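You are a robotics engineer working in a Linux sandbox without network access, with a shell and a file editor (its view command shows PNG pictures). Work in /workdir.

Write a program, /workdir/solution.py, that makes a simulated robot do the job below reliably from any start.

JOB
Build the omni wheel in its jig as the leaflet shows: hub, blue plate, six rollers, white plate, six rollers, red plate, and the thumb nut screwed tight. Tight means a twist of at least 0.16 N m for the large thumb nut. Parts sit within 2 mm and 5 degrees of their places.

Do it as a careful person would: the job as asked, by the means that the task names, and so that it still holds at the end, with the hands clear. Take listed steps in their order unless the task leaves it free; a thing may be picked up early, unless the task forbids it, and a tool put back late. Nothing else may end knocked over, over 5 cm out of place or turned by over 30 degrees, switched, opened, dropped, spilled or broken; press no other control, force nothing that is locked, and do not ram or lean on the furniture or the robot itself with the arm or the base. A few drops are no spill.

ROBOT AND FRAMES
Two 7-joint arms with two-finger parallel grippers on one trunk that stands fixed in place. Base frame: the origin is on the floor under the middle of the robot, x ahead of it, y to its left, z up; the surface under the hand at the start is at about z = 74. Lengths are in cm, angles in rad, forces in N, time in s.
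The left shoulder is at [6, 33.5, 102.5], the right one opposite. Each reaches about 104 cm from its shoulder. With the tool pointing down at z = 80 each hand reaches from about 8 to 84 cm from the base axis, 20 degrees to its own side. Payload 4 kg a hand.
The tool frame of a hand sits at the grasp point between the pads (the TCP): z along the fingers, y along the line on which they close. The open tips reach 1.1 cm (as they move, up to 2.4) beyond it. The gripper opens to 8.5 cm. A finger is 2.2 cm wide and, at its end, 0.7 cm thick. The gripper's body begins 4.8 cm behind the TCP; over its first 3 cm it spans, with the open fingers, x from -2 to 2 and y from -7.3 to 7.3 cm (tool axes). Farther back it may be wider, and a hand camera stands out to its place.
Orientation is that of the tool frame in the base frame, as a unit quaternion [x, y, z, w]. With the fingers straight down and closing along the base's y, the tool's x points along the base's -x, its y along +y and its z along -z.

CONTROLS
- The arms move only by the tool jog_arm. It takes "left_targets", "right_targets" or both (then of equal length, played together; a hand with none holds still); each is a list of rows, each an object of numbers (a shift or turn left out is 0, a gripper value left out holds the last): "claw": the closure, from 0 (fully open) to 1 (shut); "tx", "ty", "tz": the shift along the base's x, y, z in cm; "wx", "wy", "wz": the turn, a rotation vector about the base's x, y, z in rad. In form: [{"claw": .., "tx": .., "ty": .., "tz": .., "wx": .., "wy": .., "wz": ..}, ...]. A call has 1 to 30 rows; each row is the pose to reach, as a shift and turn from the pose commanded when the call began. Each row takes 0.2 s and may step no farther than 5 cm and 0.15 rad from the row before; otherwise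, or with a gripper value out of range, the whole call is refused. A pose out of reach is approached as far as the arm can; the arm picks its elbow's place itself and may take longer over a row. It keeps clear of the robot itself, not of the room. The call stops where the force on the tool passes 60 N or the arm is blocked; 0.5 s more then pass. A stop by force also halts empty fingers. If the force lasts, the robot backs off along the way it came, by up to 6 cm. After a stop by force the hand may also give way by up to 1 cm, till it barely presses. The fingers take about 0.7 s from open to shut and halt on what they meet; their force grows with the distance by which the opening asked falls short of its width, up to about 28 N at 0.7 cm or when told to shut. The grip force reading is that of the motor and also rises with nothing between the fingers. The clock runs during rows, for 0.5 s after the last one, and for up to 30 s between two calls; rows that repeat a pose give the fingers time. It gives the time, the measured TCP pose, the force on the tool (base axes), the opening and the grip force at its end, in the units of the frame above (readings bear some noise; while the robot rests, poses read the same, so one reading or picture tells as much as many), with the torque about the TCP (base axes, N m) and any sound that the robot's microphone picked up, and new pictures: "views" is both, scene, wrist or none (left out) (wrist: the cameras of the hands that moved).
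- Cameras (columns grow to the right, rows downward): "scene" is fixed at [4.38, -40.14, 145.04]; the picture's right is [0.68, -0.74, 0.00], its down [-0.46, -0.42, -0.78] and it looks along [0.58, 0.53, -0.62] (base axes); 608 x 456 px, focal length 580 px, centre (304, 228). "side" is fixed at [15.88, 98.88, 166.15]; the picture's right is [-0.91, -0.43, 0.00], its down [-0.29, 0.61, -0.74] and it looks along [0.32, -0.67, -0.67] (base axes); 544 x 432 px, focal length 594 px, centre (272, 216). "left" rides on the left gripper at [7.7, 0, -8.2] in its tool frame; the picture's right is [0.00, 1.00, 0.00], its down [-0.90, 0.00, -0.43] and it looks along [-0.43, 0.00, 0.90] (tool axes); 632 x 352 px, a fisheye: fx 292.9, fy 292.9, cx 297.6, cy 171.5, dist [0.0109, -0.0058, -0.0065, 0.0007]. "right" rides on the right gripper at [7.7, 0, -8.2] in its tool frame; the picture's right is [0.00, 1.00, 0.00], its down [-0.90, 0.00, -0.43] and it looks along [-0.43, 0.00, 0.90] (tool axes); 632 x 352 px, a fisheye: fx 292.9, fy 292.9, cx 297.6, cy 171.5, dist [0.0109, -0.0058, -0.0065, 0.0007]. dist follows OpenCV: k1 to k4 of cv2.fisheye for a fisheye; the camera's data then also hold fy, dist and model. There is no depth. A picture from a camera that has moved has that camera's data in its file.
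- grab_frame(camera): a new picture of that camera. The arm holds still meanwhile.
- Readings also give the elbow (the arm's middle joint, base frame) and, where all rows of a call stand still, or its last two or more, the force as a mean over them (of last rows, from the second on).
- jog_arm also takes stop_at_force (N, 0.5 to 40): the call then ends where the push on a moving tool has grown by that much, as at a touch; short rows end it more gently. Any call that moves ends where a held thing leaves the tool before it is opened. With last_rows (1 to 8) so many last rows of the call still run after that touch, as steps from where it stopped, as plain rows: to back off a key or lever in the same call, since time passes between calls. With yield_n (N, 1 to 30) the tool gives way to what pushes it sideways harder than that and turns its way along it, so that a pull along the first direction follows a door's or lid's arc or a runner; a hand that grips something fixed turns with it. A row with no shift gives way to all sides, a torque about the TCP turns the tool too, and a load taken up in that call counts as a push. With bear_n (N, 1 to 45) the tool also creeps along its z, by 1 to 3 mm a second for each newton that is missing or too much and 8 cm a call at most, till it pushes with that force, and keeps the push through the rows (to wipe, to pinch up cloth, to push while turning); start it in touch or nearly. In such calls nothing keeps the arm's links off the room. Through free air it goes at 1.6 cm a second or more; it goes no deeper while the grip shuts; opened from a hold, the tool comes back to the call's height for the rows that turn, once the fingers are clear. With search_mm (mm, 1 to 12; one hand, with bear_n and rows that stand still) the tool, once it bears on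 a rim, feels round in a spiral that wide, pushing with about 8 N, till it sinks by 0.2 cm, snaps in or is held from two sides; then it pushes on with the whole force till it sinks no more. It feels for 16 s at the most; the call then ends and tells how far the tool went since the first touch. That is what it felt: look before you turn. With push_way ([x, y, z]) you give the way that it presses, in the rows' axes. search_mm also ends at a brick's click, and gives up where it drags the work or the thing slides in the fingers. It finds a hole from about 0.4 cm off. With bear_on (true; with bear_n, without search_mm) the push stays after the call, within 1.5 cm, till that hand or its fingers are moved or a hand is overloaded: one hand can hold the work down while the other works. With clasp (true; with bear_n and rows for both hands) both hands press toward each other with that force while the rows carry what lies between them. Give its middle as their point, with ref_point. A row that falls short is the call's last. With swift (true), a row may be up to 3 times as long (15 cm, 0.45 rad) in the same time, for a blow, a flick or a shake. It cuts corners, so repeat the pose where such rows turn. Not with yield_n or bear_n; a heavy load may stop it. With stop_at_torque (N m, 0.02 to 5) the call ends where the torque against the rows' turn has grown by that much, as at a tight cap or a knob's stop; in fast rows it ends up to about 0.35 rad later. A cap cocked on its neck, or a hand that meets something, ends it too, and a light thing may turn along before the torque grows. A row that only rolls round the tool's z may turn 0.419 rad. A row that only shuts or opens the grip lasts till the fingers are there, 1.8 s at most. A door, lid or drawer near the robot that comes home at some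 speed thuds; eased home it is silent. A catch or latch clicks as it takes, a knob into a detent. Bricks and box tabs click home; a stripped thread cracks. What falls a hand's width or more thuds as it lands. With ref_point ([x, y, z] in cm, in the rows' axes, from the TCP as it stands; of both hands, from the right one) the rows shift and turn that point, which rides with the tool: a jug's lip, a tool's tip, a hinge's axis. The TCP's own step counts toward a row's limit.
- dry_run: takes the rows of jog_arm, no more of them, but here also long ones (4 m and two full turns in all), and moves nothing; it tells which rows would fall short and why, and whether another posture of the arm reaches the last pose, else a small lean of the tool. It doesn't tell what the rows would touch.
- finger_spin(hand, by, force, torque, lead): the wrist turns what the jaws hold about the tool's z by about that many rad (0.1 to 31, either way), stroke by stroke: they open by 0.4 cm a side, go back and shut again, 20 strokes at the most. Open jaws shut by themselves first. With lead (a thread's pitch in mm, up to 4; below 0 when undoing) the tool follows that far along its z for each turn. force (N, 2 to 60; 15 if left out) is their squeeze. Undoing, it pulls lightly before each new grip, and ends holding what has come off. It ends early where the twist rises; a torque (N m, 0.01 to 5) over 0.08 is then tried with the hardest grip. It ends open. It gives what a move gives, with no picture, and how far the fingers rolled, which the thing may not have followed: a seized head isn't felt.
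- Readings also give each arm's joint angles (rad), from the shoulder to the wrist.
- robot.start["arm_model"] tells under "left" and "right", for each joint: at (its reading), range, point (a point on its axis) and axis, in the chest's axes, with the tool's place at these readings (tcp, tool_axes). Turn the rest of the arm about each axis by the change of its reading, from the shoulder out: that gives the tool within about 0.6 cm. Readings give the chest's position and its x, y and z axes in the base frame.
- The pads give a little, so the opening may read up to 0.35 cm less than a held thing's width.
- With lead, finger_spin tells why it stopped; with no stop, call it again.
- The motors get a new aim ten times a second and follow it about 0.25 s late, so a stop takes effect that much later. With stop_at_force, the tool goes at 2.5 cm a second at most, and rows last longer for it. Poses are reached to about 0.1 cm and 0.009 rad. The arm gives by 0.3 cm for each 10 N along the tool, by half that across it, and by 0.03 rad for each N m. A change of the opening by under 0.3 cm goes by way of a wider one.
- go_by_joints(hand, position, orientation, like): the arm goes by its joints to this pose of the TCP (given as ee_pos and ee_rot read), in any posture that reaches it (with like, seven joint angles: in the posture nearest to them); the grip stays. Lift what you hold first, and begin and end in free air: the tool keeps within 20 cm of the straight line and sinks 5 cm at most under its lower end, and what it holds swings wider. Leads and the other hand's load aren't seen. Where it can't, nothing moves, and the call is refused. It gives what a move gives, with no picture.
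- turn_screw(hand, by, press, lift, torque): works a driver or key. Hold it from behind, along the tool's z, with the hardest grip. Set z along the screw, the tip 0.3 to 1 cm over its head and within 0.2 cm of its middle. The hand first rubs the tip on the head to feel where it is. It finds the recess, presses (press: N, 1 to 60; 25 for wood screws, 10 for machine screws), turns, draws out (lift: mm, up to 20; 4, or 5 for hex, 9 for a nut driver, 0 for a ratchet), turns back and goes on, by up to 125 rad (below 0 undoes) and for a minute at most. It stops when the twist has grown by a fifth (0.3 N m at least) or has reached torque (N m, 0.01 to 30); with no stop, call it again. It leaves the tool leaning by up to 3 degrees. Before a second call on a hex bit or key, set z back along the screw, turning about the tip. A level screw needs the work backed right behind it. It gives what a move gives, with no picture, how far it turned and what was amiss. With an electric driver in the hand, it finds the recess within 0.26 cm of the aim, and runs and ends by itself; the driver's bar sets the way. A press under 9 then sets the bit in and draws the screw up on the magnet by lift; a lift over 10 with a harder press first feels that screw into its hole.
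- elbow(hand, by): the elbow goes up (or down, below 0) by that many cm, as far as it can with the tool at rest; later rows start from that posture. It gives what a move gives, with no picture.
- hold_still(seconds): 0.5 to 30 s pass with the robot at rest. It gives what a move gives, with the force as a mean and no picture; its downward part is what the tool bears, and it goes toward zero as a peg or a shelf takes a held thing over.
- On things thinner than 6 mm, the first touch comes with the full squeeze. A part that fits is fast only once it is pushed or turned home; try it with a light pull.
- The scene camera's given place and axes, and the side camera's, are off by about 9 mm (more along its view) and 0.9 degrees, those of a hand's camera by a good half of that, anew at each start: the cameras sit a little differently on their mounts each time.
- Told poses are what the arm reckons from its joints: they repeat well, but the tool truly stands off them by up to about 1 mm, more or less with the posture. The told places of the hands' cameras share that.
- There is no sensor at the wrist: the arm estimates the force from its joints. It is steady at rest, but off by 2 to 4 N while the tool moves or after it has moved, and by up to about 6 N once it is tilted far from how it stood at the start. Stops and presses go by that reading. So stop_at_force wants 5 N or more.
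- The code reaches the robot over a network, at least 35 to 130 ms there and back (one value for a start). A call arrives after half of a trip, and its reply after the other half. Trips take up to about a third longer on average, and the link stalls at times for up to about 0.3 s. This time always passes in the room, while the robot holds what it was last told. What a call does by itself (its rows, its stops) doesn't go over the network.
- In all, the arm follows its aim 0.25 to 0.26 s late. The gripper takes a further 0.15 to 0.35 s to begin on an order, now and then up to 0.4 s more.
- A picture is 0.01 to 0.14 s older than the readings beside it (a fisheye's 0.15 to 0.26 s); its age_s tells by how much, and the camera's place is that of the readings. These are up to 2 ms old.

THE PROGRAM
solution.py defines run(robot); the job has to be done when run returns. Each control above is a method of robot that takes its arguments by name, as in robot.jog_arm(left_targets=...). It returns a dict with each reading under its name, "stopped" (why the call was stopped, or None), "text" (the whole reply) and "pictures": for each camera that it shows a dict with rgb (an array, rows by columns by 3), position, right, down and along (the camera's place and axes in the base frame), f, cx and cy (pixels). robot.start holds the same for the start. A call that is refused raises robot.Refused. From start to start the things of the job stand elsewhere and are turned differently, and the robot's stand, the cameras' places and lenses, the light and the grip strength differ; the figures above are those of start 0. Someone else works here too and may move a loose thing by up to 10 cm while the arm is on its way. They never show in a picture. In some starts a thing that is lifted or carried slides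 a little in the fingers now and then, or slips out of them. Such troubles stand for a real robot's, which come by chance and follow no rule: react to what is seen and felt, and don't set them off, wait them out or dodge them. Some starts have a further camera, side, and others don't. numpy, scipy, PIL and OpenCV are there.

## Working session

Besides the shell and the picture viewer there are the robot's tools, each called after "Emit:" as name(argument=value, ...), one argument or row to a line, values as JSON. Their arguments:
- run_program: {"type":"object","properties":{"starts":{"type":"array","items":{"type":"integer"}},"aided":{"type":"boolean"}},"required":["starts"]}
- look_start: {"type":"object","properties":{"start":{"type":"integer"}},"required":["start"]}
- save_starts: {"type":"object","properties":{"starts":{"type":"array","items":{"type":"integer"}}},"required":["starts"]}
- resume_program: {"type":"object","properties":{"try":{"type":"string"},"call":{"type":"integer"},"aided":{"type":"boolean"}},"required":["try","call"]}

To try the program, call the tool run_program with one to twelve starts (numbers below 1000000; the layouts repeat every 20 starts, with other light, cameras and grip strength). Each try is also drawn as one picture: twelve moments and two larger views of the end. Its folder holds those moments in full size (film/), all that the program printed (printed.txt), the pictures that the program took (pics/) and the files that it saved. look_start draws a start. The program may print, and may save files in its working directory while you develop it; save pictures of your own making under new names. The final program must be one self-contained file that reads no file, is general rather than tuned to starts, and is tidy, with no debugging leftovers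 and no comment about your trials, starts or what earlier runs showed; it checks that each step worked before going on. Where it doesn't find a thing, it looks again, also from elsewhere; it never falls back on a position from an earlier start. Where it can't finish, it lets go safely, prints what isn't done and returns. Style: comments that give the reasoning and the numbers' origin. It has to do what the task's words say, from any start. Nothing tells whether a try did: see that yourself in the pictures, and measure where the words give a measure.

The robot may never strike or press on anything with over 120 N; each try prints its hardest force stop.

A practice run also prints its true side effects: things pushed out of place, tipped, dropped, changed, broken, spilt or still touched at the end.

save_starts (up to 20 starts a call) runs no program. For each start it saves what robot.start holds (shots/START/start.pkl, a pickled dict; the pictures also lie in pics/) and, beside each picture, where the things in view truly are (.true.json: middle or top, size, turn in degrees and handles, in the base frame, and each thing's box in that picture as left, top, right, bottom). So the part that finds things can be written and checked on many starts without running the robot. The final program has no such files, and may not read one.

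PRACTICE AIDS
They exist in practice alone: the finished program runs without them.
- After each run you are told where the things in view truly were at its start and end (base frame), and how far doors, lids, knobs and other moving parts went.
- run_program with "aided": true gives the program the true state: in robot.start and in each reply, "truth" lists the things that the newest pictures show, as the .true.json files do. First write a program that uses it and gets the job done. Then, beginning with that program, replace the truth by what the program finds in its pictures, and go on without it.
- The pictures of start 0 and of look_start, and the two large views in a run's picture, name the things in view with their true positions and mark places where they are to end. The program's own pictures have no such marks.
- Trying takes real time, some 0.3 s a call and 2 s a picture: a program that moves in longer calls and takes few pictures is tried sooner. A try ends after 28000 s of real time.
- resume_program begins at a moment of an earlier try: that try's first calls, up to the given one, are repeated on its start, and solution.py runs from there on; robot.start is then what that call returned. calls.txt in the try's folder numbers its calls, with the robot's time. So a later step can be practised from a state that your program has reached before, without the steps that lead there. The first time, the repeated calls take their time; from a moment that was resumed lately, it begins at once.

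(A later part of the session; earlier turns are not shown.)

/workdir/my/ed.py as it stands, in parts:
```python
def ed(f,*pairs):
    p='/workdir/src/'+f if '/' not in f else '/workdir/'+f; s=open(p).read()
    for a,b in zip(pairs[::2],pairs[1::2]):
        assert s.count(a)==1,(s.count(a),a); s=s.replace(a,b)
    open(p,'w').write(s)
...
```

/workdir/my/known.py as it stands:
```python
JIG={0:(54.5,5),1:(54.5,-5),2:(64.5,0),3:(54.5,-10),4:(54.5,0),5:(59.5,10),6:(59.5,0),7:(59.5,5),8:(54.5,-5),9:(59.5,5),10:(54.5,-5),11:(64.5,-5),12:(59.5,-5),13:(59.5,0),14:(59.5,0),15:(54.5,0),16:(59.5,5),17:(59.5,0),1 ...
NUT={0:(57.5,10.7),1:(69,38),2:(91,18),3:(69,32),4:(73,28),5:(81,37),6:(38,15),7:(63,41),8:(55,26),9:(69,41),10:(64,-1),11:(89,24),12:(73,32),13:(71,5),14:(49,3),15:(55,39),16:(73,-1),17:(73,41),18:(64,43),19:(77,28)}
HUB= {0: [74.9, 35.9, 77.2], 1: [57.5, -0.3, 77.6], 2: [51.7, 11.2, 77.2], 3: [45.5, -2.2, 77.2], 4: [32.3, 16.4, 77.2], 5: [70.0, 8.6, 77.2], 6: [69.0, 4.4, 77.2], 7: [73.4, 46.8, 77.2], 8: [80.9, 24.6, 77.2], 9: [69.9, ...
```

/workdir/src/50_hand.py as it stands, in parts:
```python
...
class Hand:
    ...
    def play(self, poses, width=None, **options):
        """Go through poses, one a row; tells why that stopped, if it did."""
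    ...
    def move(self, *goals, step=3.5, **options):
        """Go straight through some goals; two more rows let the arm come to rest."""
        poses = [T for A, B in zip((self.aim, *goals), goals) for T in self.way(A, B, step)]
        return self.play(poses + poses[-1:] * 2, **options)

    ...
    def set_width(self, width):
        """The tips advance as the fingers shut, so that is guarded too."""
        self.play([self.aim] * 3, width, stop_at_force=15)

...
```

```bash
cd /workdir && cat src/50_hand.py src/55_handling.py src/60_bench.py
```

```text
# ------------------------------------------------------------------ hands

DOWN = np.diag([-1.0, 1, -1, 1])
FULL_OPENING = 8.53


class Trouble(Exception):
    """A step did not go as planned; it may be tried again."""


def tool_pose(place, yaw, lean=(0, 0, 0)):
    """The tool pointing down, turned by yaw and then leant by a rotation vector."""
    return pose(place, lean) @ spin(yaw) @ DOWN


def yaw_and_lean(T):
    lean = swing(-UP, T[:3, 2])
    return yaw_of(pose(turn=-lean) @ T @ DOWN), lean


class Hand:
    """One arm with its gripper and camera."""
    # The lengths of the arm's model; the reach leaves the elbow a little bent.
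    UPPER_ARM, FOREARM, WRIST, REACH = 42.1, 31.4, 30.95, 72.5

    def __init__(self, robot, side):
        self.robot, self.side = robot, side
        self.sign = 1 if side == "left" else -1
        self.shoulder = np.add(robot.start["chest position"], robot.start["arm_model"][side]["point"][1])
        self.home = tool_pose((38, 38 * self.sign, 102), 0.5 * self.sign)
        self.mount, self.mount_share = TOLD_MOUNT, 0.0
        self.load = self.hold = None
        self.failed = []
        self.read(robot.start)

    def read(self, reply, aim=None):
        """Take in a reply. The commanded pose isn't told: it is followed from the
        rows, and taken from the measured one wherever a call ended otherwise."""
        turn = Rotation.from_quat(reply[self.side + "_ee_rot"]).as_rotvec()
        self.tool = pose(reply[self.side + "_ee_pos"], turn)
        self.width = reply[self.side + "_grip_width"]
        self.last_joint = reply[self.side + "_joint angles"][6]
        followed = aim is not None and not reply["stopped"] and norm((aim - self.tool)[:3, 3]) < 0.12
        self.aim = aim if followed else self.tool
        if self.load:
            self.load.place = self.tool @ self.hold
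            if self.width < HANDLING[self.load.shape].width - 0.6:
                self.load.lost, self.load = True, None
                raise Trouble("it slipped out of the fingers")
        return reply

    def arm(self, T):
        return apply(T, (0, 0, -self.WRIST)) - self.shoulder

    def wrist_joints(self, T):
        """The last three joints with the elbow straight up. The last one, the roll, is
        counted from 0 to 2 pi: its range ends where the camera faces the shoulder."""
        arm = self.arm(T)
        far = norm(arm)
        bend = np.arccos(np.clip((far ** 2 + self.FOREARM ** 2 - self.UPPER_ARM ** 2) / (2 * far * self.FOREARM), -1, 1))
        forearm = spin(heading(arm)) @ pitch(bend - np.arcsin(arm[2] / far))
        R = forearm[:3, :3].T @ T[:3, :3]
        return (np.arctan2(R[1, 2], -R[2, 2]), np.arccos(R[0, 2]),
                self.sign * np.arctan2(-R[0, 1], -R[0, 0]) % (2 * np.pi))

    def roll(self, T):
        return self.wrist_joints(T)[2]

    def reaches(self, T):
        """Is the wrist in reach, ahead of the trunk and neither straight nor at a limit?"""
        arm = self.arm(T)
        if not 28 < norm(arm) < self.REACH or arm[0] < 16 or any(norm(T - failed) < 0.4 for failed in self.failed):
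            return False
        swivel, bend, roll = self.wrist_joints(T)
        return abs(swivel) < 1.6 and 0.4 < bend < 1.95 and 0.15 < roll < 2 * np.pi - 0.5

    def lined_up(self, T):
        """Is the tool turned like T, and over it or behind it?"""
        off = inv(self.aim) @ T
        return np.trace(off) > 3.96 and min(apart(self.aim, T), norm(off[:2, 3])) < 1.2 and off[2, 3] < 8

    def way(self, A, B, step):
        """Poses from A to B that keep to a row's limits and to the last joint's range."""
        (yaw, lean), (last_yaw, last_lean) = yaw_and_lean(A), yaw_and_lean(B)
        turn = self.sign * (self.roll(B) - self.roll(A)) + heading(self.arm(B)) - heading(self.arm(A))
        turn += wrap(last_yaw - yaw - turn)
        shift, tip = (B - A)[:3, 3], last_lean - lean
        count = int(max(norm(shift) / step, np.hypot(turn, norm(tip)) / 0.12)) + 1
        return [tool_pose(A[:3, 3] + k * shift, yaw + k * turn, lean + k * tip)
                for k in np.arange(1, count + 1) / count]

    def play(self, poses, width=None, **options):
        """Go through poses, one a row; tells why that stopped, if it did."""
        claw = {} if width is None else {"claw": float(np.clip(1 - width / FULL_OPENING, 0, 1))}
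        for start in range(0, len(poses), 24):
            batch = poses[start:start + 24]
            steps = [np.r_[(T - self.aim)[:3, 3], turn_of(T @ inv(self.aim))].tolist() for T in batch]
            rows = [dict(zip(("tx", "ty", "tz", "wx", "wy", "wz"), step), **claw) for step in steps]
            reply = self.read(self.robot.jog_arm(**{self.side + "_targets": rows}, **options), batch[-1])
            if reply["stopped"]:
                return reply["stopped"]
        return None

    def move(self, *goals, step=3.5, **options):
        """Go straight through some goals; two more rows let the arm come to rest."""
        poses = [T for A, B in zip((self.aim, *goals), goals) for T in self.way(A, B, step)]
        return self.play(poses + poses[-1:] * 2, **options)

    def settle(self, goal):
        """The arm stops up to a millimetre beside its aim; nudge the aim till it is nearer."""
        for _ in range(6):
            miss = (goal - self.tool)[:3, 3]
            if norm(miss * (1, 1, 0.4)) < 0.03:
                break
            self.play([pose(0.6 * miss) @ self.aim])
        self.aim = goal

    def set_width(self, width):
        """The tips advance as the fingers shut, so that is guarded too."""
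        self.play([self.aim] * 3, width, stop_at_force=15)

    def unwind(self):
        """Roll to the middle of the last joint's range."""
        angles = np.linspace(0, -self.sign * self.last_joint, int(abs(self.last_joint) / 0.14) + 2)
        self.play([self.aim @ spin(angle) for angle in (*angles[1:], angles[-1], angles[-1])])

    def look(self):
        return View(self.robot.grab_frame(camera=self.side)["pictures"][self.side], self.mount, self.width)

    def unfold(self):
        """Go home in the posture that reaches() is about: elbow up and out, wrist bent down."""
        like = [-0.15 * self.sign, 0.1, 0.0, 1.9, 0.0, 1.15, 2.7]
        self.read(self.robot.go_by_joints(hand=self.side, position=self.home[:3, 3].tolist(), like=like,
                                          orientation=Rotation.from_matrix(self.home[:3, :3]).as_quat().tolist()))


# -------------------------------------------------- how parts are handled

@dataclass
class Handling:
    width: float        # between the pads
    opening: float      # of the fingers on the way to the part
    pinch: np.ndarray   # the pinched spot in the part's frame, with y across the pads
    depths: tuple       # how far the tips may pass that spot, the better one first
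    twins: list         # turns that leave the part as it is
    leans: tuple        # of the tool about the line on which it closes
    seat_lean: float    # the most that the tool may lean when it puts the part in
    height: float       # of the part's origin over that of its base in the wheel
    lead: float         # how far over its seat the part meets the first rim
    stand: float        # of the part's origin over the table


def turns(count):
    return [spin(2 * np.pi * k / count) for k in range(count)]


def either_way(*angles):
    return (0, *(side * angle for angle in angles for side in (1, -1)))


def plate_handling(plate, height):
    """Plates are held in two opposite notches, which are 1 mm wider than a finger.
    The tips stay above the plate's underside. The hub's shoulder is 5.6 cm over the jig."""
    return Handling(2 * Plate.NOTCH, 8.4, spin(np.pi / 2), (0.85,), turns(6), either_way(0.05, 0.1), 0.2,
                    height, 5.6 + plate.thick - height, plate.thick)


HANDLING = {
    HUB: Handling(1.9, 4.6, level(0, 0, 4.2, np.pi / 2), (1.6,), turns(6), either_way(0.1, 0.2, 0.35, 0.5), 0.4,
                  0.1, 0.9, 0.0),
    BLUE: plate_handling(BLUE, 2.4),
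    WHITE: plate_handling(WHITE, 4.8),
    RED: plate_handling(RED, 5.7),
    # A roller is held by the very tips, so that it enters its pocket ahead of the fingers.
    ROLLER: Handling(2.15, 3.4, rise(0), (0.35,),
                     [end @ pose(turn=(roll, 0, 0)) for roll in either_way(0.1, 0.2, 0.5) for end in turns(2)],
                     either_way(0.1, 0.2, 0.4), 0.3, -0.3, 1.15, ROLLER.BELLY),
    NUT: Handling(3.15, 5.2, rise(-0.45), (0.45, 0.15), turns(12), either_way(0.1, 0.2, 0.35, 0.5, 0.7), 0.08,
                  0.8 + NUT.HIGH, 0.0, NUT.HIGH),
}
# How freely a loose part's pose is fitted; a round part's own turn can't be seen.
FREE = {HUB: (0.5, 0.5, 0.5, 0.05, 0.05, 0.3), BLUE: LOOSE, WHITE: LOOSE, RED: LOOSE,
        ROLLER: (0.5, 0.5, 0.6, 0.001, 0.1, 0.2), NUT: (0.5, 0.5, 0.6, 0.15, 0.15, 0.001)}
HELD = {HUB: (0.2, 0.2, 0.05, 0.01, 0.01, 0.001), BLUE: LOOSE, WHITE: LOOSE, RED: LOOSE,
        ROLLER: (0.2, 0.03, 0.03, 0.001, 0.01, 0.01), NUT: (0.2, 0.2, 0.05, 0.02, 0.02, 0.001)}
SEATED = {HUB: (0.1, 0.1, 0.3, 0.02, 0.02, 0.01), BLUE: LOOSE, WHITE: LOOSE, RED: LOOSE,
          ROLLER: (0.1, 0.2, 0.05, 0.001, 0.02, 0.05), NUT: FREE[NUT]}


def toppled(part):
    return part.shape is HUB and tilt_of(part.place) > 0.8


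def ways_to_hold(part):
    """Each way is a price, the part's pose in the tool's frame and the tool poses that take it so."""
    how = HANDLING[part.shape]
    twins = [part.place @ spin(heading(part.place[2]) * (part.shape is NUT)) @ twin for twin in how.twins]
    pinches, leans, depths = [how.pinch], how.leans, how.depths
    if toppled(part):
        # From the side, clear of the flange. Setting it upright takes a turn of 100
        # degrees, which is shared between the lean at the grip and that at the release.
        twins = [part.place @ spin(heading(part.place[2]))]
        pinches = [rise(3.5) @ pitch(np.pi / 2) @ end for end in turns(2)]
        leans, depths = either_way(0.2, 0.45, 0.7, 0.85), (0.45,)
    for lean, pinch, depth in product(leans, pinches, depths):
        grip = pinch @ pitch(lean) @ rise(Fingers.reach(how.width) - depth) @ DOWN
        yield 3 * (depth != depths[0]), inv(grip), [twin @ grip for twin in twins]


# -------------------------------------------------------------- the bench

# A true fit meets 60 to 100 % of the edge samples, one on clutter under half.
MET = 0.5
# The part of the table that the hands can reach: x from, x to, y from, y to.
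WHOLE_TABLE = (18, 100, -55, 60)


class Thing:
    """place is where a thing was last known, also while it is lost."""

    def __init__(self, name, shape):
        self.name, self.shape, self.place = name, shape, None
        self.lost, self.racked, self.seated = True, False, False

    @property
    def middle(self):
        return apply(self.place, body(self.shape).mean(axis=0))


class Bench:
    """What is known of the things on the table."""

    def __init__(self):
        self.leaflet, self.jig = Thing("leaflet", LEAFLET), Thing("jig", JIG)
        self.tray, self.rack = Thing("tray", TRAY), Thing("rack", RACK)
        self.hub, self.nut = Thing("hub", HUB), Thing("thumb nut", NUT)
        self.plates = [Thing("blue plate", BLUE), Thing("white plate", WHITE), Thing("red plate", RED)]
        self.rollers = [Thing(f"roller {k + 1}", ROLLER) for k in range(12)]
        blue, white, red = self.plates
        self.parts = [self.hub, blue, *self.rollers[:6], white, *self.rollers[6:], red, self.nut]
        self.things = [self.leaflet, self.jig, self.tray, self.rack, *self.parts]

    def known(self, but):
        return [thing for thing in self.things if not thing.lost and thing not in but]

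    def covers(self, points, margin, but=()):
        """Does a known thing come within a margin of any of the points?"""
        for thing in self.known(but):
            near = points[norm(points - thing.place[:3, 3], axis=1) < thing.shape.size + margin]
            if len(near) and thing.shape.holds(apply(inv(thing.place), near), margin).any():
                return True
        return False

    def measure(self, thing, views, guesses, spread, reaches=WIDE):
        """The best fit from several guesses, and its share of edges met."""
        others = [(other.shape, other.place) for other in self.known([thing, self.tray])
                  if apart(other.place, guesses[0]) < other.shape.size + thing.shape.size + 4]
        best = guesses[0], 0
        for guess in guesses:
            best = max(best, locate(thing.shape, guess, views, spread, others, reaches), key=lambda found: found[1])
            if best[1] > 0.85:
                break
        return best

    def update(self, thing, place, share):
        """Take over a fit if it is good. Under 3 degrees, a tilt is the fit's own error."""
        if share > MET:
            thing.place, thing.lost = levelled(place) if tilt_of(place) < 0.05 else place, False
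        return share > MET

    def refine(self, thing, views):
        """Find a part again within a centimetre of where it is expected."""
        turns = (0, SIXTH / 3, -SIXTH / 3) if thing is self.hub else (0,)
        guesses = [level(x, y, 0) @ thing.place @ spin(turn)
                   for x, y in ((0, 0), (0.5, 0), (-0.5, 0), (0, 0.5), (0, -0.5)) for turn in turns]
        # The rack's rails fix a roller's height and tilt, which one picture tells badly.
        spread = (0.5, 0.5, 0.02, 0.001, 0.005, 0.05) if thing.racked else FREE[thing.shape]
        return self.update(thing, *self.measure(thing, views, guesses, spread))

    def spot(self, thing, views, area, lifts=(0,)):
        """Find a thing anywhere in an area: by its colour first, then by its edges."""
        matches = []
        for pattern in PATTERNS[thing.shape]:
            middle = apply(pattern.rests[0], body(thing.shape).mean(axis=0, keepdims=True))
            for lift in lifts:
                peaks = ((score, T) for score, T in scan(pattern, views, area, lift)
                         if not self.covers(apply(T, middle), 0, [thing]))
                for score, T in islice(peaks, 4):
                    seeing = [view for view in views if view.shows(view.project(apply(T, middle)), 15).all()]
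                    seeing.sort(key=lambda view: norm(view.camera[:3, 3] - apply(T, middle)))
                    place, share = self.measure(thing, seeing[:3] or views, [T @ rest for rest in pattern.rests],
                                                pattern.spread)
                    matches.append((share + score, place, share))
        return bool(matches) and self.update(thing, *max(matches, key=lambda match: match[0])[1:])

    def fill_rack(self):
        for roller, slot in zip(self.rollers, RACK.slots):
            roller.place = level(*self.rack.place[:2, 3], TABLE + RACK.HIGH, yaw_of(self.rack.place)) @ slot
            roller.lost, roller.racked = False, True

    def top_plate(self):
        return next((plate for plate in self.plates[::-1] if plate.seated), None)

    def twist(self):
        """How far the wheel stands turned against the jig, within the hexagons' play."""
        plate = self.top_plate()
        return wrap(yaw_of(plate.place) + plate.shape.hole - yaw_of(self.jig.place), SIXTH) if plate else 0.0

    def base_of(self, part):
        """The thing that tells where a part belongs."""
        return self.top_plate() if part.shape in (ROLLER, NUT) else self.jig

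    def seats(self, part):
        """The free places for a part in the wheel; the nut's is on top of the stud."""
        base = levelled(self.base_of(part).place) @ rise(HANDLING[part.shape].height)
        if part.shape is ROLLER:
            pockets = [base @ spin(k * SIXTH) @ level(Plate.AXLE, 0, 0, np.pi / 2) for k in range(6)]
            taken = [roller.place for roller in self.rollers if roller.seated and roller is not part]
            return [T for T in pockets if all(norm((T - other)[:3, 3]) > 2 for other in taken)]
        return [base @ spin(self.twist() - part.shape.hole) if part in self.plates else base]

    def free_spot(self, part):
        """A bare spot of the table before the jig, where both hands can grip a part anew."""
        spots = lattice(np.arange(-24, 1, 3), np.arange(-30, 31, 3), 0)
        spots = spots[np.argsort(norm(spots - (-15, 0, 0), axis=1))] + (*self.jig.place[:2, 3], TABLE + 1)
        for margin in (8, 5, 2):
            for spot in spots:
                if not self.covers(spot[None], norm(body(part.shape)[:, :2], axis=1).max() + margin, [part]):
                    return level(*spot[:2], TABLE)
        raise Trouble("there is no free spot on the table")
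```

```bash
cd /workdir && cat src/70_job.py
```

```text
# ---------------------------------------------------------------- the job

# From this far behind a grip the camera sees the part 15 cm away, at 0.5 mm a pixel.
HOVER = 4.0


class Job:
    def __init__(self, robot):
        self.robot, self.bench = robot, Bench()
        self.hands = [Hand(robot, "right"), Hand(robot, "left")]
        self.hand = self.hands[0]
        self.tight = False

    # ---- planning

    def cheapest(self, hand, poses, widths, but=(), limit=np.inf):
        """The price and the best of some tool poses: in reach, upright, with room
        around the gripper and little turning. What the tool is lined up with is kept."""
        def effort(T):
            lean = tilt_of(T @ DOWN)
            turning = abs(hand.roll(T) - hand.roll(hand.aim))
            return 2 * (lean > 0.04) + 10 * lean + 0.3 * turning + 3 * (not hand.lined_up(T))

        envelope = np.vstack([Fingers(width).envelope() for width in widths])
        best = np.inf, None
        for price, T in sorted(((effort(T), T) for T in poses if hand.reaches(T)), key=first):
            if price >= min(best[0], limit):
                break
            points = apply(T, envelope)
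            if points[:, 2].min() > TABLE + 0.1:
                crowding = next((extra for margin, extra in ((0, np.inf), (0.3, 4), (0.8, 1.5), (1.5, 0.5))
                                 if self.bench.covers(points, margin, but)), 0)
                best = min(best, (price + crowding, T), key=first)
        return best

    def plan_seat(self, hand, part, hold):
        how = HANDLING[part.shape]
        goals = [seat @ twin @ inv(hold) for seat in self.bench.seats(part) for twin in how.twins]
        goals = [T for T in goals if tilt_of(T @ DOWN) < how.seat_lean]
        if part.shape is NUT:
            # Amid the last joint's range there is room for the first turn on the thread.
            goals = [T for T in goals if abs(hand.roll(T) - np.pi) < 0.35]
        wheel = [self.bench.jig, *(plate for plate in self.bench.plates if plate.seated)]
        return self.cheapest(hand, goals, [how.width + 0.3], [part, *wheel])

    def plan_rest(self, hand, part, hold):
        """A way to set a part down for a better grip: upright or, at a price, as it lies."""
        how, spot = HANDLING[part.shape], self.bench.free_spot(part)
        rests = [(0, rise(how.stand))]
        if toppled(part):
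            rests.append((30, level(-3, 0, 2.05) @ pitch(np.radians(100)) @ spin(np.pi - heading(part.place[2]))))
        plans = []
        for extra, rest in rests:
            price, goal = self.cheapest(hand, [spot @ turn @ rest @ inv(hold) for turn in turns(12)],
                                        [how.width, how.opening], [part])
            plans.append((price + extra, goal))
        return min(plans, key=first)

    def plan_grip(self, part, for_seat):
        """The hand and its pose for a grip with which the part can also be put down."""
        how, best = HANDLING[part.shape], (np.inf, None, None)
        for (extra, hold, grips), hand in product(ways_to_hold(part), self.hands):
            extra += 0.1 * norm(part.middle - hand.shoulder) + 0.5 * (hand is not self.hand)
            price, grip = self.cheapest(hand, grips, [how.width, how.opening], [part], best[0] - extra - 3)
            price += extra
            if for_seat and price < best[0]:
                best = min(best, (price + self.plan_seat(hand, part, hold)[0], hand, grip), key=first)
            if price + 15 < best[0]:
                best = min(best, (price + 15 + self.plan_rest(hand, part, hold)[0], hand, grip), key=first)
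        if best[1] is None:
            raise Trouble("no hand can get at it")
        return best[1:]

    # ---- moving and looking about

    def use(self, hand):
        """One hand works at a time; the other waits at its side of the table."""
        if hand is not self.hand:
            self.travel(self.hand.home)
            self.hand = hand

    def travel(self, goal, width=None):
        """Up, across and down, no higher than needed, so that a part that slips doesn't fall far."""
        hand = self.hand
        points = np.vstack([Fingers(hand.width).envelope(), Fingers(width or hand.width).envelope()])
        if hand.load:
            points = np.vstack([points, apply(hand.hold, body(hand.load.shape))])
        for z in np.arange(min(hand.aim[2, 3], goal[2, 3], TABLE + 20), TABLE + 22, 0.5):
            up, over = (rise(max(z - T[2, 3], 0)) @ T for T in (hand.aim, goal))
            swept = np.vstack([apply(T, points) for T in hand.way(up, over, 1.5)])
            if swept[:, 2].min() > TABLE + 1 and not self.bench.covers(swept, 1.2, [hand.load]):
                break
        pace = 2.5 if hand.load else 4.0
        poses = hand.way(hand.aim, up, 1.5) + hand.way(up, over, pace) + hand.way(over, goal, 1.2)
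        stopped = hand.play(poses + [goal] * 2, width)
        if stopped or norm(hand.tool - goal) > 1:
            hand.failed.append(goal)
            raise Trouble(stopped or "the arm fell short")

    def survey(self, roll):
        """Pictures of the whole table. The fingers show at several openings, which calibrates the cameras."""
        views = []
        for hand, spots in zip(self.hands, (((38, -38), (58, -28), (44, -12)), ((38, 38), (62, 36), (62, 8), (38, 5)))):
            self.use(hand)
            own = []
            for (x, y), width in zip(spots, (FULL_OPENING, 6.0, 3.0, FULL_OPENING)):
                place = np.array([x, y, TABLE + 28])
                self.travel(tool_pose(place, heading(place - hand.shoulder) + hand.sign * roll), width)
                own.append(hand.look())
            if hand.mount_share < 0.8:
                hand.mount, hand.mount_share = max((hand.mount, hand.mount_share), calibrate(own), key=second)
            for view in own:
                view.mount = hand.mount
            views += own
        return views

    def find_all(self):
        bench = self.bench
        for hand in self.hands:
            hand.unfold()
        wanted = [bench.leaflet, bench.jig, bench.rack, *bench.plates, bench.tray, bench.nut, bench.hub]
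        for roll in (0.4, 1.5, 5.2):
            views = self.survey(roll)
            wanted = [thing for thing in wanted if not bench.spot(thing, views, WHOLE_TABLE)]
            if not wanted:
                break
        if bench.jig.lost:
            raise Trouble("the jig was not found")
        if not bench.rack.lost:
            bench.fill_rack()

    def look_around(self, point):
        """Pictures of a spot from three sides, from 16 cm over the table."""
        self.use(min(self.hands, key=lambda hand: norm(point - hand.shoulder) + 15 * (hand is not self.hand)))
        hand, views = self.hand, []
        out = unit((point - hand.shoulder) * (1, 1, 0))
        place = np.r_[point[:2], TABLE + 18] - out * max(0, norm((point - hand.shoulder)[:2]) - 66)
        for roll in sorted((0.3, 2.4, 4.5), reverse=bool(hand.roll(hand.aim) > 2.4)):
            poses = [tool_pose(place - back * out, heading(out) + hand.sign * roll) for back in (0, 4, 8, 12)]
            goal = self.cheapest(hand, poses, [FULL_OPENING])[1]
            if goal is not None:
                self.travel(goal, FULL_OPENING)
                views.append(hand.look())
        return views

    def search(self, part):
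        """Look for a lost part around its last place, then on the whole table; it may lie on other things."""
        lifts = (-2, 0, 2, 4) if part in self.bench.plates else (0, 2.5, 5)
        if part.place is not None:
            x, y, _ = part.middle
            if self.bench.spot(part, self.look_around(part.middle), (x - 16, x + 16, y - 16, y + 16), lifts):
                return
        for roll in (0.4, 2.8):
            if self.bench.spot(part, self.survey(roll), WHOLE_TABLE, lifts):
                return
        raise Trouble("it was not found")

    # ---- taking a part

    def sight(self, part, for_seat):
        """Bring a hand over a part and find it afresh, for it may have been moved. Gives the grip."""
        seen = False
        for _ in range(6):
            if part.lost:
                self.search(part)
            hand, grip = self.plan_grip(part, for_seat)
            if seen and hand is self.hand and hand.lined_up(grip):
                return grip
            self.use(hand)
            opening, views = HANDLING[part.shape].opening, []
            if not part.racked:
                # A second picture, from the side, tells the height.
                sides = [grip @ pose((x, y, -HOVER - 3)) for x in (0, 4) for y in (7, -7)]
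                side = self.cheapest(hand, sides, [opening])[1]
                if side is not None:
                    self.travel(side, opening)
                    views.append(hand.look())
            self.travel(grip @ rise(-HOVER), opening)
            seen = self.bench.refine(part, [hand.look(), *views])
            if not seen:
                part.lost, part.racked = True, False
        raise Trouble("it does not stay where it is seen")

    def grasp(self, part, grip):
        """Go down to a grip and shut; if the width isn't the part's, open and come back."""
        hand, how = self.hand, HANDLING[part.shape]
        hover, opening = hand.aim, hand.width
        if not hand.move(grip @ rise(-2.5), grip, step=0.45, stop_at_force=7):
            if part in self.bench.plates:
                hand.settle(grip)
            hand.set_width(0)
            if abs(hand.width - how.width) < 0.35:
                return
            hand.set_width(opening)
        hand.move(hover, step=1.5)
        raise Trouble("the grip missed")

    def pick(self, part, for_seat=True):
        grip = self.sight(part, for_seat)
        self.grasp(part, grip)
        hand = self.hand
        # The pads centre the part between them; the other ways it stays where it was.
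        hand.hold = pose((inv(hand.tool) @ grip)[:3, 3] * (1, 0, 1)) @ inv(grip) @ part.place
        hand.load, part.racked = part, False

    # ---- putting it in

    def release(self, opening):
        hand = self.hand
        hand.load = None
        hand.set_width(opening)
        hand.move(hand.aim @ rise(-HOVER), step=1.0)

    def set_aside(self):
        hand, part = self.hand, self.hand.load
        goal = self.plan_rest(hand, part, hand.hold)[1]
        if goal is None:
            raise Trouble("it can't be set down")
        self.travel(rise(1.2) @ goal)
        hand.move(rise(-0.6) @ goal, step=0.15, stop_at_force=6)
        self.release(HANDLING[part.shape].opening)

    def look_at_load(self):
        """One picture tells how the part sits in the fingers and where its base is;
        errors of the camera's pose cancel between the two."""
        hand, part, bench = self.hand, self.hand.load, self.bench
        views = [hand.look()]
        tool = views[0].tool
        guesses = [tool @ level(x, 0, 0) @ hand.hold for x in either_way(0.3, 0.6)]
        place, share = bench.measure(part, views, guesses, HELD[part.shape], NARROW)
        if share > MET:
            hand.hold, part.place = inv(tool) @ place, place
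        base = bench.base_of(part)
        bench.update(base, *bench.measure(base, views, [base.place], (0.2, 0.2, 0.03, 0.002, 0.002, 0.05)))
        return share > MET

    def insert(self, goal):
        """Lower the part into its seat. Tells whether it got past the rim."""
        hand, part = self.hand, self.hand.load
        lead = HANDLING[part.shape].lead
        entry = rise(lead + 0.2) @ goal
        if hand.move(entry, step=0.4, stop_at_force=7):
            return False
        hand.settle(entry)
        if part.shape is ROLLER:
            # The tips stop on the plate, with the barrel in its pocket and the pins just over their slots.
            tips = apply(goal, Fingers(hand.width).envelope())[:, 2].min()
            hand.move(rise(self.bench.top_plate().place[2, 3] - tips) @ goal, step=0.1, stop_at_force=6)
            return (hand.tool - goal)[2, 3] < lead - 0.15
        if part.shape is NUT:
            hand.move(rise(-0.3) @ goal, step=0.08, stop_at_force=6)
            # The first turn is about the nut's own axis, wherever it sits in the fingers.
            nut = hand.aim @ hand.hold
            hand.play([nut @ level(0, 0, -0.12 * k, -2.2 * k) @ inv(hand.hold) for k in np.linspace(0.05, 1, 20)])
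            return True
        for _ in range(3):
            if (hand.tool - goal)[2, 3] > lead - 0.3:
                stopped = hand.move(rise(lead - 0.45) @ goal, step=0.08, stop_at_force=6)
            if (hand.tool - goal)[2, 3] < lead - 0.3:
                stopped = hand.move(rise(-0.1) @ goal, step=0.25, stop_at_force=8)
            if (hand.tool - goal)[2, 3] < 0.15:
                break
            # The hexagons have 0.3 mm of play, less than the arm's error: feel for the way in.
            hand.play([hand.aim] * 3, bear_n=10, search_mm=2.5, push_way=[0, 0, -1])
            goal = level(*(hand.tool - goal)[:2, 3], 0) @ goal
        return (hand.tool - goal)[2, 3] < lead - 0.3

    def check(self, part, views):
        """Does the part show in a seat? The bounds are what one picture can tell apart."""
        bench = self.bench
        base = bench.base_of(part)
        bench.update(base, *bench.measure(base, views, [base.place], (0.2, 0.2, 0.03, 0.002, 0.002, 0.05)))
        seat = levelled(min((seat @ twin for seat in bench.seats(part) for twin in HANDLING[part.shape].twins),
                            key=lambda T: norm(T - part.place)))
        place, share = bench.measure(part, views, [seat, levelled(part.place)], SEATED[part.shape], NARROW)
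        off = inv(seat) @ place
        askew = tilt_of(off) if part.shape is NUT else norm(turn_of(off))
        part.seated = share > MET and norm(off[:3, 3]) < 0.3 and askew < 0.1
        part.lost = not bench.update(part, place, share)
        return part.seated

    def seat(self):
        """Put the held part in the wheel, or aside if this grip doesn't allow that."""
        hand, part = self.hand, self.hand.load
        how, seen = HANDLING[part.shape], False
        for _ in range(6):
            goal = self.plan_seat(hand, part, hand.hold)[1]
            if goal is None:
                break
            if seen and hand.lined_up(goal) and self.insert(goal):
                self.release(hand.width + 0.8)
                if not self.check(part, [hand.look()]):
                    raise Trouble("it does not show in its seat")
                return
            self.travel(rise(how.lead + 1.3) @ goal)
            seen = self.look_at_load()
        self.set_aside()

    # ---- the nut

    def tighten(self):
        """Screw the nut down till it twice stands a twist well over the 0.16 N m asked for."""
        hand, bench, nut = self.hand, self.bench, self.bench.nut
        plate, proofs = bench.top_plate(), 0
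        for _ in range(8):
            # The tips reach the disc's underside. The thread measures 1.5 mm a turn.
            place = nut.place[:3, 3] + (Fingers.reach(2 * NUT.RIM) - NUT.DISC) * UP
            grip = tool_pose(place, yaw_and_lean(hand.aim)[0])
            hand.move(grip, step=0.45, stop_at_force=7)
            reply = hand.read(self.robot.finger_spin(hand=hand.side, by=12, lead=1.5, torque=0.22))
            hand.unwind()
            views = [hand.look()]
            bench.refine(plate, views)
            if not bench.refine(nut, views):
                nut.seated, nut.lost = False, True
                raise Trouble("it left the stud")
            down = (nut.place - plate.place)[2, 3] < NUT.HIGH + 0.2
            proofs += down and "rose to the torque" in (reply["stopped"] or "")
            if proofs == 2:
                self.tight = True
                hand.move(hand.aim @ rise(-HOVER), step=1.0)
                return
        raise Trouble("it does not get tight")

    # ---- the whole

    def step(self):
        bench = self.bench
        part = next((part for part in bench.parts if not part.seated), None)
        if part is None:
            self.tighten()
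        elif part is not bench.nut and not bench.nut.lost and apart(bench.nut.place, bench.jig.place) < 9.5:
            # The wheel, 6.3 cm in radius, and the fingers around it would cover the nut.
            self.pick(bench.nut, for_seat=False)
            self.set_aside()
        else:
            if not self.hand.load:
                self.pick(part)
            self.seat()

    def build(self):
        self.find_all()
        tries = Counter()
        # A part takes up to three steps where it has to be gripped anew; the rest are for mishaps.
        while self.undone() and tries[self.undone()[0]] < 8:
            task = self.undone()[0]
            tries[task] += 1
            try:
                self.step()
            except (Trouble, self.robot.Refused) as trouble:
                print(f"{task}: {trouble}")

    def undone(self):
        return [part.name for part in self.bench.parts if not part.seated] + ["tightening"] * (not self.tight)


def run(robot):
    job = Job(robot)
    try:
        job.build()
        if job.hand.load:
            job.set_aside()
        job.travel(job.hand.home)
    except (Trouble, robot.Refused) as trouble:
        print(trouble)
    print("Not done: " + ", ".join(job.undone()) if job.undone() else "The wheel is built and its nut is tight.")
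```

```bash
cd /workdir && cat my/dev.py my/mock.py my/ed.py my/build.sh my/lib.py; ls runs
```

```text
# ---- development only
import pickle, time
np.set_printoptions(suppress=True, precision=2, linewidth=200)
LOG=open('log.txt','w'); SHOTS=[]; NCALL=[0]; TRUTH={}; JOB=[]; NOW=[0]
def log(*a):
    _print(f'[{NCALL[0]}]',*[f'{x:.2f}' if isinstance(x,(float,np.floating)) else x for x in a],file=LOG,flush=True)
import builtins; _print=builtins.print
def print(*a): log('!!',*a)
def V3(v,f='.2f'): return '('+','.join(format(x,f) for x in v)+')'
def P(T): return f'{V3(T[:3,3])} y{np.degrees(yaw_of(T)):.1f} t{np.degrees(tilt_of(T)):.1f}' if T is not None else None
def D(T): return f'{V3(10*T[:3,3],".1f")}mm{V3(np.degrees(turn_of(T)),".1f")}'
class Spy:
    def __init__(s,r): s.r=r; s.start=r.start; s.Refused=r.Refused
    def __getattr__(s,n):
        f=getattr(s.r,n)
        def g(**k):
            NCALL[0]+=1; r=f(**k); NOW[0]=r.get('time_s',NOW[0])
            if 'truth' in r: TRUTH['now']=r['truth']
            keys=('time_s','left_','right_','chest','left joints allow','right joints allow')
            t=' '.join(l for l in r['text'].split('\n') if not l.startswith(keys)).split('; the commanded')[0].replace('the force on the tool changed by as much as was asked','FORCE')
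            if n!='grab_frame' and t.strip(): log('   >',n,t[:300])
            return r
        return g
def look(self):
    pic=self.robot.grab_frame(camera=self.side)["pictures"][self.side]; v=View(pic,self.mount,self.width); v.n=NCALL[0]
    SHOTS.append(dict(n=NCALL[0],cam=self.side,pic=pic,width=self.width,mount=self.mount,truth=TRUTH.get('now'),hold=self.hold,load=self.load and self.load.name,
       things=[(t.name,t.place,t.lost,t.racked,t.seated) for t in JOB[0].bench.things]))
    return v
Hand.look=look
NAMES={'hub':'hex hub','blu':'lower plate','whi':'middle plate','red':'upper plate','rol':'roller'}
def terr(t,T=None):
    T=t.place if T is None else T
    c=[q for q in TRUTH.get('now') or [] if q['name']==NAMES.get(t.name[:3])]
    if not c or T is None: return ''
    m=apply(T,(0,0,3.2 if t.shape is HUB else -getattr(t.shape,'thick',0)/2)); q=min(c,key=lambda q:norm(m-q['centre']))
    return f"err{V3(10*(m-q['centre']),'.0f')} tt{q['tilt']}"
def hook(cls,name,after=None,before=None):
    f=getattr(cls,name,None)
    if f is None: return
    def g(self,*a,**k):
        b=before(self,*a,**k) if before else None
        r=f(self,*a,**k)
        if after: after(self,r,b,*a,**k)
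        return r
    setattr(cls,name,g)
LAST={}
hook(Job,'__init__',lambda s,*a:JOB.append(s))
hook(Job,'step',before=lambda s:log('==',s.undone()[:1],f'{NOW[0]:.0f}s'))
hook(Job,'survey',lambda s,*a:log('survey',[round(h.mount_share,2) for h in s.hands]))
hook(Bench,'measure',lambda s,r,b,t,*a,**k:LAST.__setitem__(t,r))
hook(Bench,'update',lambda s,r,b,t,p,sh:LAST.__setitem__(t,(p,sh)))
hook(Bench,'spot',lambda s,r,b,t,*a:log('spot',t.name,r,*((LAST[t][1],P(LAST[t][0]),terr(t)) if t in LAST else ())))
hook(Bench,'refine',lambda s,r,b,t,v:log('refine',t.name,LAST[t][1],P(LAST[t][0]),terr(t)))
hook(Job,'sight',lambda s,r,*a:log('grip',s.hand.side,f'lean{np.degrees(tilt_of(r@DOWN)):.0f} roll{s.hand.roll(r):.1f}'))
hook(Job,'grasp',lambda s,*a:log('width',s.hand.width))
hook(Job,'look_at_load',lambda s,r,b:log('held',LAST[s.hand.load][1],V3(10*(s.hand.hold-b)[:3,3],'.1f'),V3(np.degrees(turn_of(s.hand.hold@inv(b))),'.1f'),terr(s.hand.load),'base',LAST[s.bench.base_of(s.hand.load)][1]),lambda s:s.hand.hold)
hook(Job,'insert',lambda s,r,b,g:log('insert',r,V3(10*(s.hand.tool-g)[:3,3],'.1f'),f'lean{np.degrees(tilt_of(g@DOWN)):.0f}'))
def _chk(s,r,b,t,v):
    seat=min((q@w for q in s.bench.seats(t) for w in turns(2 if t.shape is ROLLER else 12)),key=lambda T:norm(T-LAST[t][0]))
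    log('check',t.name,r,LAST[t][1],D(inv(seat)@LAST[t][0]),terr(t,seat),f'twist{np.degrees(s.bench.twist()):.1f}')
hook(Job,'check',_chk)
hook(Job,'set_aside',lambda s,*a:log('aside',P(s.hand.tool@DOWN)))
_run=run
def run(robot):
    t=time.process_time()
    try: _run(Spy(robot))
    finally:
        pickle.dump(SHOTS,open('shots.pkl','wb')); log('cpu',time.process_time()-t,'pics',len(SHOTS))
import sys,os,time,pickle
from lib import *
import known,tr
LEAF=pickle.load(open('/workdir/my/leaf.pkl','rb'))
def layout(i):
    t=tr.truth(i); W={}; r=np.radians
    J=known.JIG[i]; W['jig']=level(*J,74.4,np.pi/2); W['leaflet']=LEAF.get(i,level(J[0]+25,J[1]-5,74))
    for n,k,sh,o in (('blue plate','lower plate',BLUE,0),('white plate','middle plate',WHITE,30),('red plate','upper plate',RED,30)): W[n]=level(*t[k]['centre'][:2],76+sh.thick,r(t[k]['yaw']+o))
    y=r(t['upper plate']['yaw']+90); W['tray']=level(*t['upper plate']['centre'][:2],75,y)@level(-6.8,6.8,0,np.pi/2)
    W['rack']=level(*np.mean([q['centre'] for q in t['rollers']],0)[:2],76.25,r(t['rollers'][0]['yaw']+90))
    for k,s in enumerate(RACK.slots): W[f'roller {k+1}']=W['rack']@s
    h=t['hex hub']; W['hub']=level(*h['centre'],r(h['yaw']))@rise(-3.2)
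    if i==10: W['hub']=level(*h['centre'],r(101))@pitch(r(99))@rise(-3.2)
    n=np.add(known.NUT[i],(1,.5)); z=75.3+(i in(7,8,17))+.4*(i==0); W['thumb nut']=level(*n,z)
    if i==9: W['thumb nut']=level(73,41,z)
    if i==11: W['thumb nut']=level(91.5,24.5,z)
    if i==18: W['thumb nut']=level(64.38,43.59,75.66,r(25))@pitch(r(43))
    return W
class Refused(Exception): pass
class Fake:
    Refused=Refused
    def __init__(s,i,W=None):
        st=pickle.load(open(f'/workdir/shots/{i}/start.pkl','rb')); s.W=W or layout(i); s.t=0; s.n=0; s.pics=0
        s.T={h:pose(st[h+'_ee_pos'])@DOWN for h in('left','right')}; s.w=dict(left=8.53,right=8.53); s.held={}; s.start=st; s.spun=0; s.notes=[]
    def rep(s,stopped=None):
        s.n+=1; r=dict(stopped=stopped,text='',time_s=s.t)
        for h,T in s.T.items(): r.update({h+'_ee_pos':T[:3,3].copy(),h+'_ee_rot':Rotation.from_matrix(T[:3,:3]).as_quat(),h+'_grip_width':s.w[h],h+'_joint angles':[0]*6+[np.pi-[x for x in s.job.hands if x.side==h][0].roll(T)]})
        return r
    def go_by_joints(s,hand,position,orientation,like): s.T[hand]=pose(position,Rotation.from_quat(orientation).as_rotvec()); return s.rep()
    def finger_spin(s,hand,**k):
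        s.spun+=1; s.t+=20; T=s.W['thumb nut']; T[2,3]=max(81.4,T[2,3]-.29); return s.rep('the twist at the wrist rose to the torque asked for' if s.spun>2 else None)
    def jog_arm(s,left_targets=None,right_targets=None,**k):
        h='left' if left_targets else 'right'; rows=left_targets or right_targets; T0=s.T[h]; H=[x for x in s.job.hands if x.side==h][0]; assert len(rows)<=30
        s.t+=.65+.2*len(rows); shape={t.name:t.shape for t in s.job.bench.things}
        for r in rows:
            T=pose(turn=[r['wx'],r['wy'],r['wz']])@T0; T[:3,3]=T0[:3,3]+[r['tx'],r['ty'],r['tz']]; A=s.T[h]
            assert norm((T-A)[:3,3])<=5 and norm(turn_of(T@inv(A)))<=.15,('row',norm(turn_of(T@inv(A))))
            if norm(H.arm(T))>73.3: s.notes.append(f'far{norm(H.arm(T)):.1f}')
            if abs(H.roll(T)-H.roll(A))>1: s.notes.append('ROLL')
            if h in s.held:
                n,hold=s.held[h]; Q=T@hold; sh=shape[n]; low=Q[2,3]-HANDLING[sh].stand if tilt_of(Q)<.3 else apply(Q,body(sh))[:,2].min()
                if 'stop_at_force' in k and (low<73.99 or n=='thumb nut' and apart(Q,s.W['jig'])<1 and low<80.89): return s.rep('force')
                s.W[n]=Q
            s.T[h]=T
            if 'claw' in r:
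                w=8.53*(1-r['claw'])
                if w<.1 and h not in s.held:
                    p=apply(T,(0,0,1.8)); n=min((t.name for t in s.job.bench.parts),key=lambda n:norm(apply(s.W[n],HANDLING[shape[n]].pinch[:3,3])-p))
                    s.held[h]=n,inv(T)@s.W[n]; s.w[h]=HANDLING[shape[n]].width
                    lean=np.degrees(tilt_of(T@DOWN))
                    if lean>1 or (h=='right')!=n.startswith('roll'): s.notes.append(f'{n}:{h[0]}{lean:.0f}')
                elif w>=.1:
                    s.w[h]=w
                    if h in s.held:
                        n=s.held.pop(h)[0]
                        if apart(s.W[n],s.W['jig'])>7: s.notes.append(f'aside{np.degrees(tilt_of(T@DOWN)):.0f}')
                        elif n.startswith('roll'): s.W[n][2,3]=76.5 if s.W[n][2,3]<78 else 78.9; s.W[n]=levelled(s.W[n])
        return s.rep()
def play(i,W=None):
    R=Fake(i,W); t=time.time()
    class V:
        def __init__(s,h): s.tool=R.T[h.side]; R.pics+=1
    Hand.look=lambda h:V(h); globals_=run.__globals__; globals_['calibrate']=lambda v:(TOLD_MOUNT,1)
    def measure(b,th,views,guesses,*a,**k):
        tw=[np.eye(4)] if th.shape not in HANDLING else HANDLING[th.shape].twins
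        T=min((R.W[th.name]@w for w in tw),key=lambda T:norm(T-guesses[0])); return (T,.9) if norm((T-guesses[0])[:3,3])<1.2 else (guesses[0],.2)
    Bench.measure=measure; Bench.spot=lambda b,th,*a,**k:b.update(th,R.W[th.name].copy(),.9)
    if not hasattr(Job,'_i'): Job._i=Job.__init__
    def init(j,r): Job._i(j,r); r.job=j
    Job.__init__=init
    out=[]; globals_['print']=lambda *a:out.append(str(a[0]))
    run(R); globals_.pop('print')
    print(i,f'{R.t:.0f}s calls{R.n} pics{R.pics} cpu{time.time()-t:.0f}',*dict.fromkeys(R.notes),*[o for o in dict.fromkeys(out) if 'is built' not in o])
if __name__=='__main__':
    for i in map(int,sys.argv[1:]) if sys.argv[1:] else range(20): play(i)
def ed(f,*pairs):
    p='/workdir/src/'+f if '/' not in f else '/workdir/'+f; s=open(p).read()
    for a,b in zip(pairs[::2],pairs[1::2]):
        assert s.count(a)==1,(s.count(a),a); s=s.replace(a,b)
    open(p,'w').write(s)
def between(f,a,b,new):
    p='/workdir/src/'+f if '/' not in f else '/workdir/'+f; s=open(p).read(); i=s.index(a); j=s.index(b,i+1) if b else len(s)
    open(p,'w').write(s[:i]+new+s[j:])
#!/bin/bash
# build.sh [extra files]: concatenates src/*.py and the extras into solution.py
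cd /workdir; cat src/*.py "$@" > solution.py; python -m py_compile solution.py && wc -l solution.py
import glob,pickle
for f in sorted(glob.glob('/workdir/src/*.py')): exec(compile(open(f).read(),f,'exec'))
np.set_printoptions(suppress=True,precision=3,linewidth=170)
def load(run):
    S=pickle.load(open(f'/workdir/runs/{run}/shots.pkl','rb')); V=[]
    for s in S:
        v=View(s['pic'],TOLD_MOUNT,s['read'][s['cam']+'_grip_width']); v.tag=s['tag']; v.hand=s['cam']; v.raw=s['pic']['rgb']; V.append(v)
    return V
def calib(V):
    for h in ('left','right'):
        m,sh=calibrate([v for v in V if v.hand==h and v.tag=='jig'])
        for v in V:
            if v.hand==h: v.mount=m
    return V
def crop(v,uv,size=500,pad=12,pts=None):
    m=(uv.min(0)+uv.max(0))/2; h=(uv.max(0)-uv.min(0)).max()/2+pad; s=size/2/h
    A=np.array([[s,0,size/2-s*m[0]],[0,s,size/2-s*m[1]]]); im=cv2.warpAffine(np.clip(getattr(v,'raw',v.rgb),0,255).astype(np.uint8),A,(size,size),flags=cv2.INTER_CUBIC)
    for u in (uv if pts is None else pts)@A[:,:2].T+A[:,2]: cv2.circle(im,tuple(np.round(u*16).astype(int)),16,(0,255,0),-1,cv2.LINE_AA,4)
    return im
def sheet(ims,cols,out='/workdir/my/a.png'):
    ims=list(ims)
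    while len(ims)%cols: ims.append(ims[0]*0)
    cv2.imwrite(out,np.vstack([np.hstack(ims[r*cols:r*cols+cols]) for r in range(len(ims)//cols)])[...,::-1])
STS=(0,2,4,5,6,10,11,13,15,18)
def load2(run):
    S=pickle.load(open(f'/workdir/runs/{run}/shots.pkl','rb')); V={}
    M={s['cam']:s['mount'] for s in S}
    for s in S:
        v=View(s['pic'],M[s['cam']],s['width']); v.hand=s['cam']; v.raw=s['pic']['rgb']; v.truth=s['truth']; v.things=s['things']; v.n=s['n']; V[s['n']]=v
    return V
def P(T): return f'{T[:3,3].round(2)} y{np.degrees(yaw_of(T)):.1f} t{np.degrees(tilt_of(T)):.1f}'
def D(T): return f'{(10*T[:3,3]).round(2)}mm {np.degrees(turn_of(T)).round(1)}'
def pics(run,ns,cols=2):
    V=load2(run); ims=[]
    for n in ns:
        im=np.array(V[n].raw,np.uint8).copy(); cv2.putText(im,str(n),(5,20),0,.6,(255,255,0),2); ims.append(im)
    sheet(ims,cols)
002_start0
003_start0
004_start0
004_start10
004_start11
004_start13
004_start15
004_start18
004_start2
004_start4
004_start5
004_start6
005_start14
005_start3
005_start6
006_start6
007_start0
007_start10
007_start11
007_start18
007_start2
007_start5
007_start8
007_start9
```

View /workdir/start0/pics/000_scene.png

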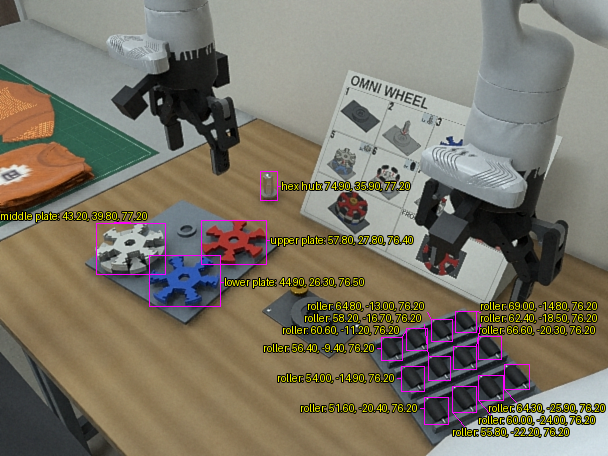

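```bash
cd /workdir/my && python - <<'E'
from ed import *
ed('50_hand.py','''    def set_width(self, width):
        """The tips advance as the fingers shut, so that is guarded too."""
        self.play([self.aim] * 3, width, stop_at_force=15)
''','''    def shut(self):
        """The tips advance as the fingers shut, so that is guarded like a move."""
        return self.play([self.aim] * 3, 0, stop_at_force=20)

    def open(self, width):
        """A call ends where something leaves the fingers, so it may take two."""
        self.load = None
        if self.play([self.aim] * 3, width):
            self.play([self.aim] * 3, width)
''')
ed('70_job.py','''            hand.set_width(0)
            if abs(hand.width - how.width) < 0.35:
                return
            hand.set_width(opening)
''','''            if not hand.shut() and abs(hand.width - how.width) < 0.35:
                return
            hand.open(opening)
''','''        hand.load = None
        hand.set_width(opening)
''','''        hand.open(opening)
''')
E
nproc; (for i in 0 2 10 18; do python mock.py $i & done; wait); ./build.sh my/dev.py
```

```text
2
0 518s calls184 pics69 cpu7 aside0
18 517s calls183 pics68 cpu7 thumb nut:l23 aside20
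2 513s calls183 pics69 cpu7 thumb nut:l29 aside29
10 530s calls186 pics69 cpu7 hub:l35 aside64 hub:r0 blue plate:r0
1481 solution.py
```

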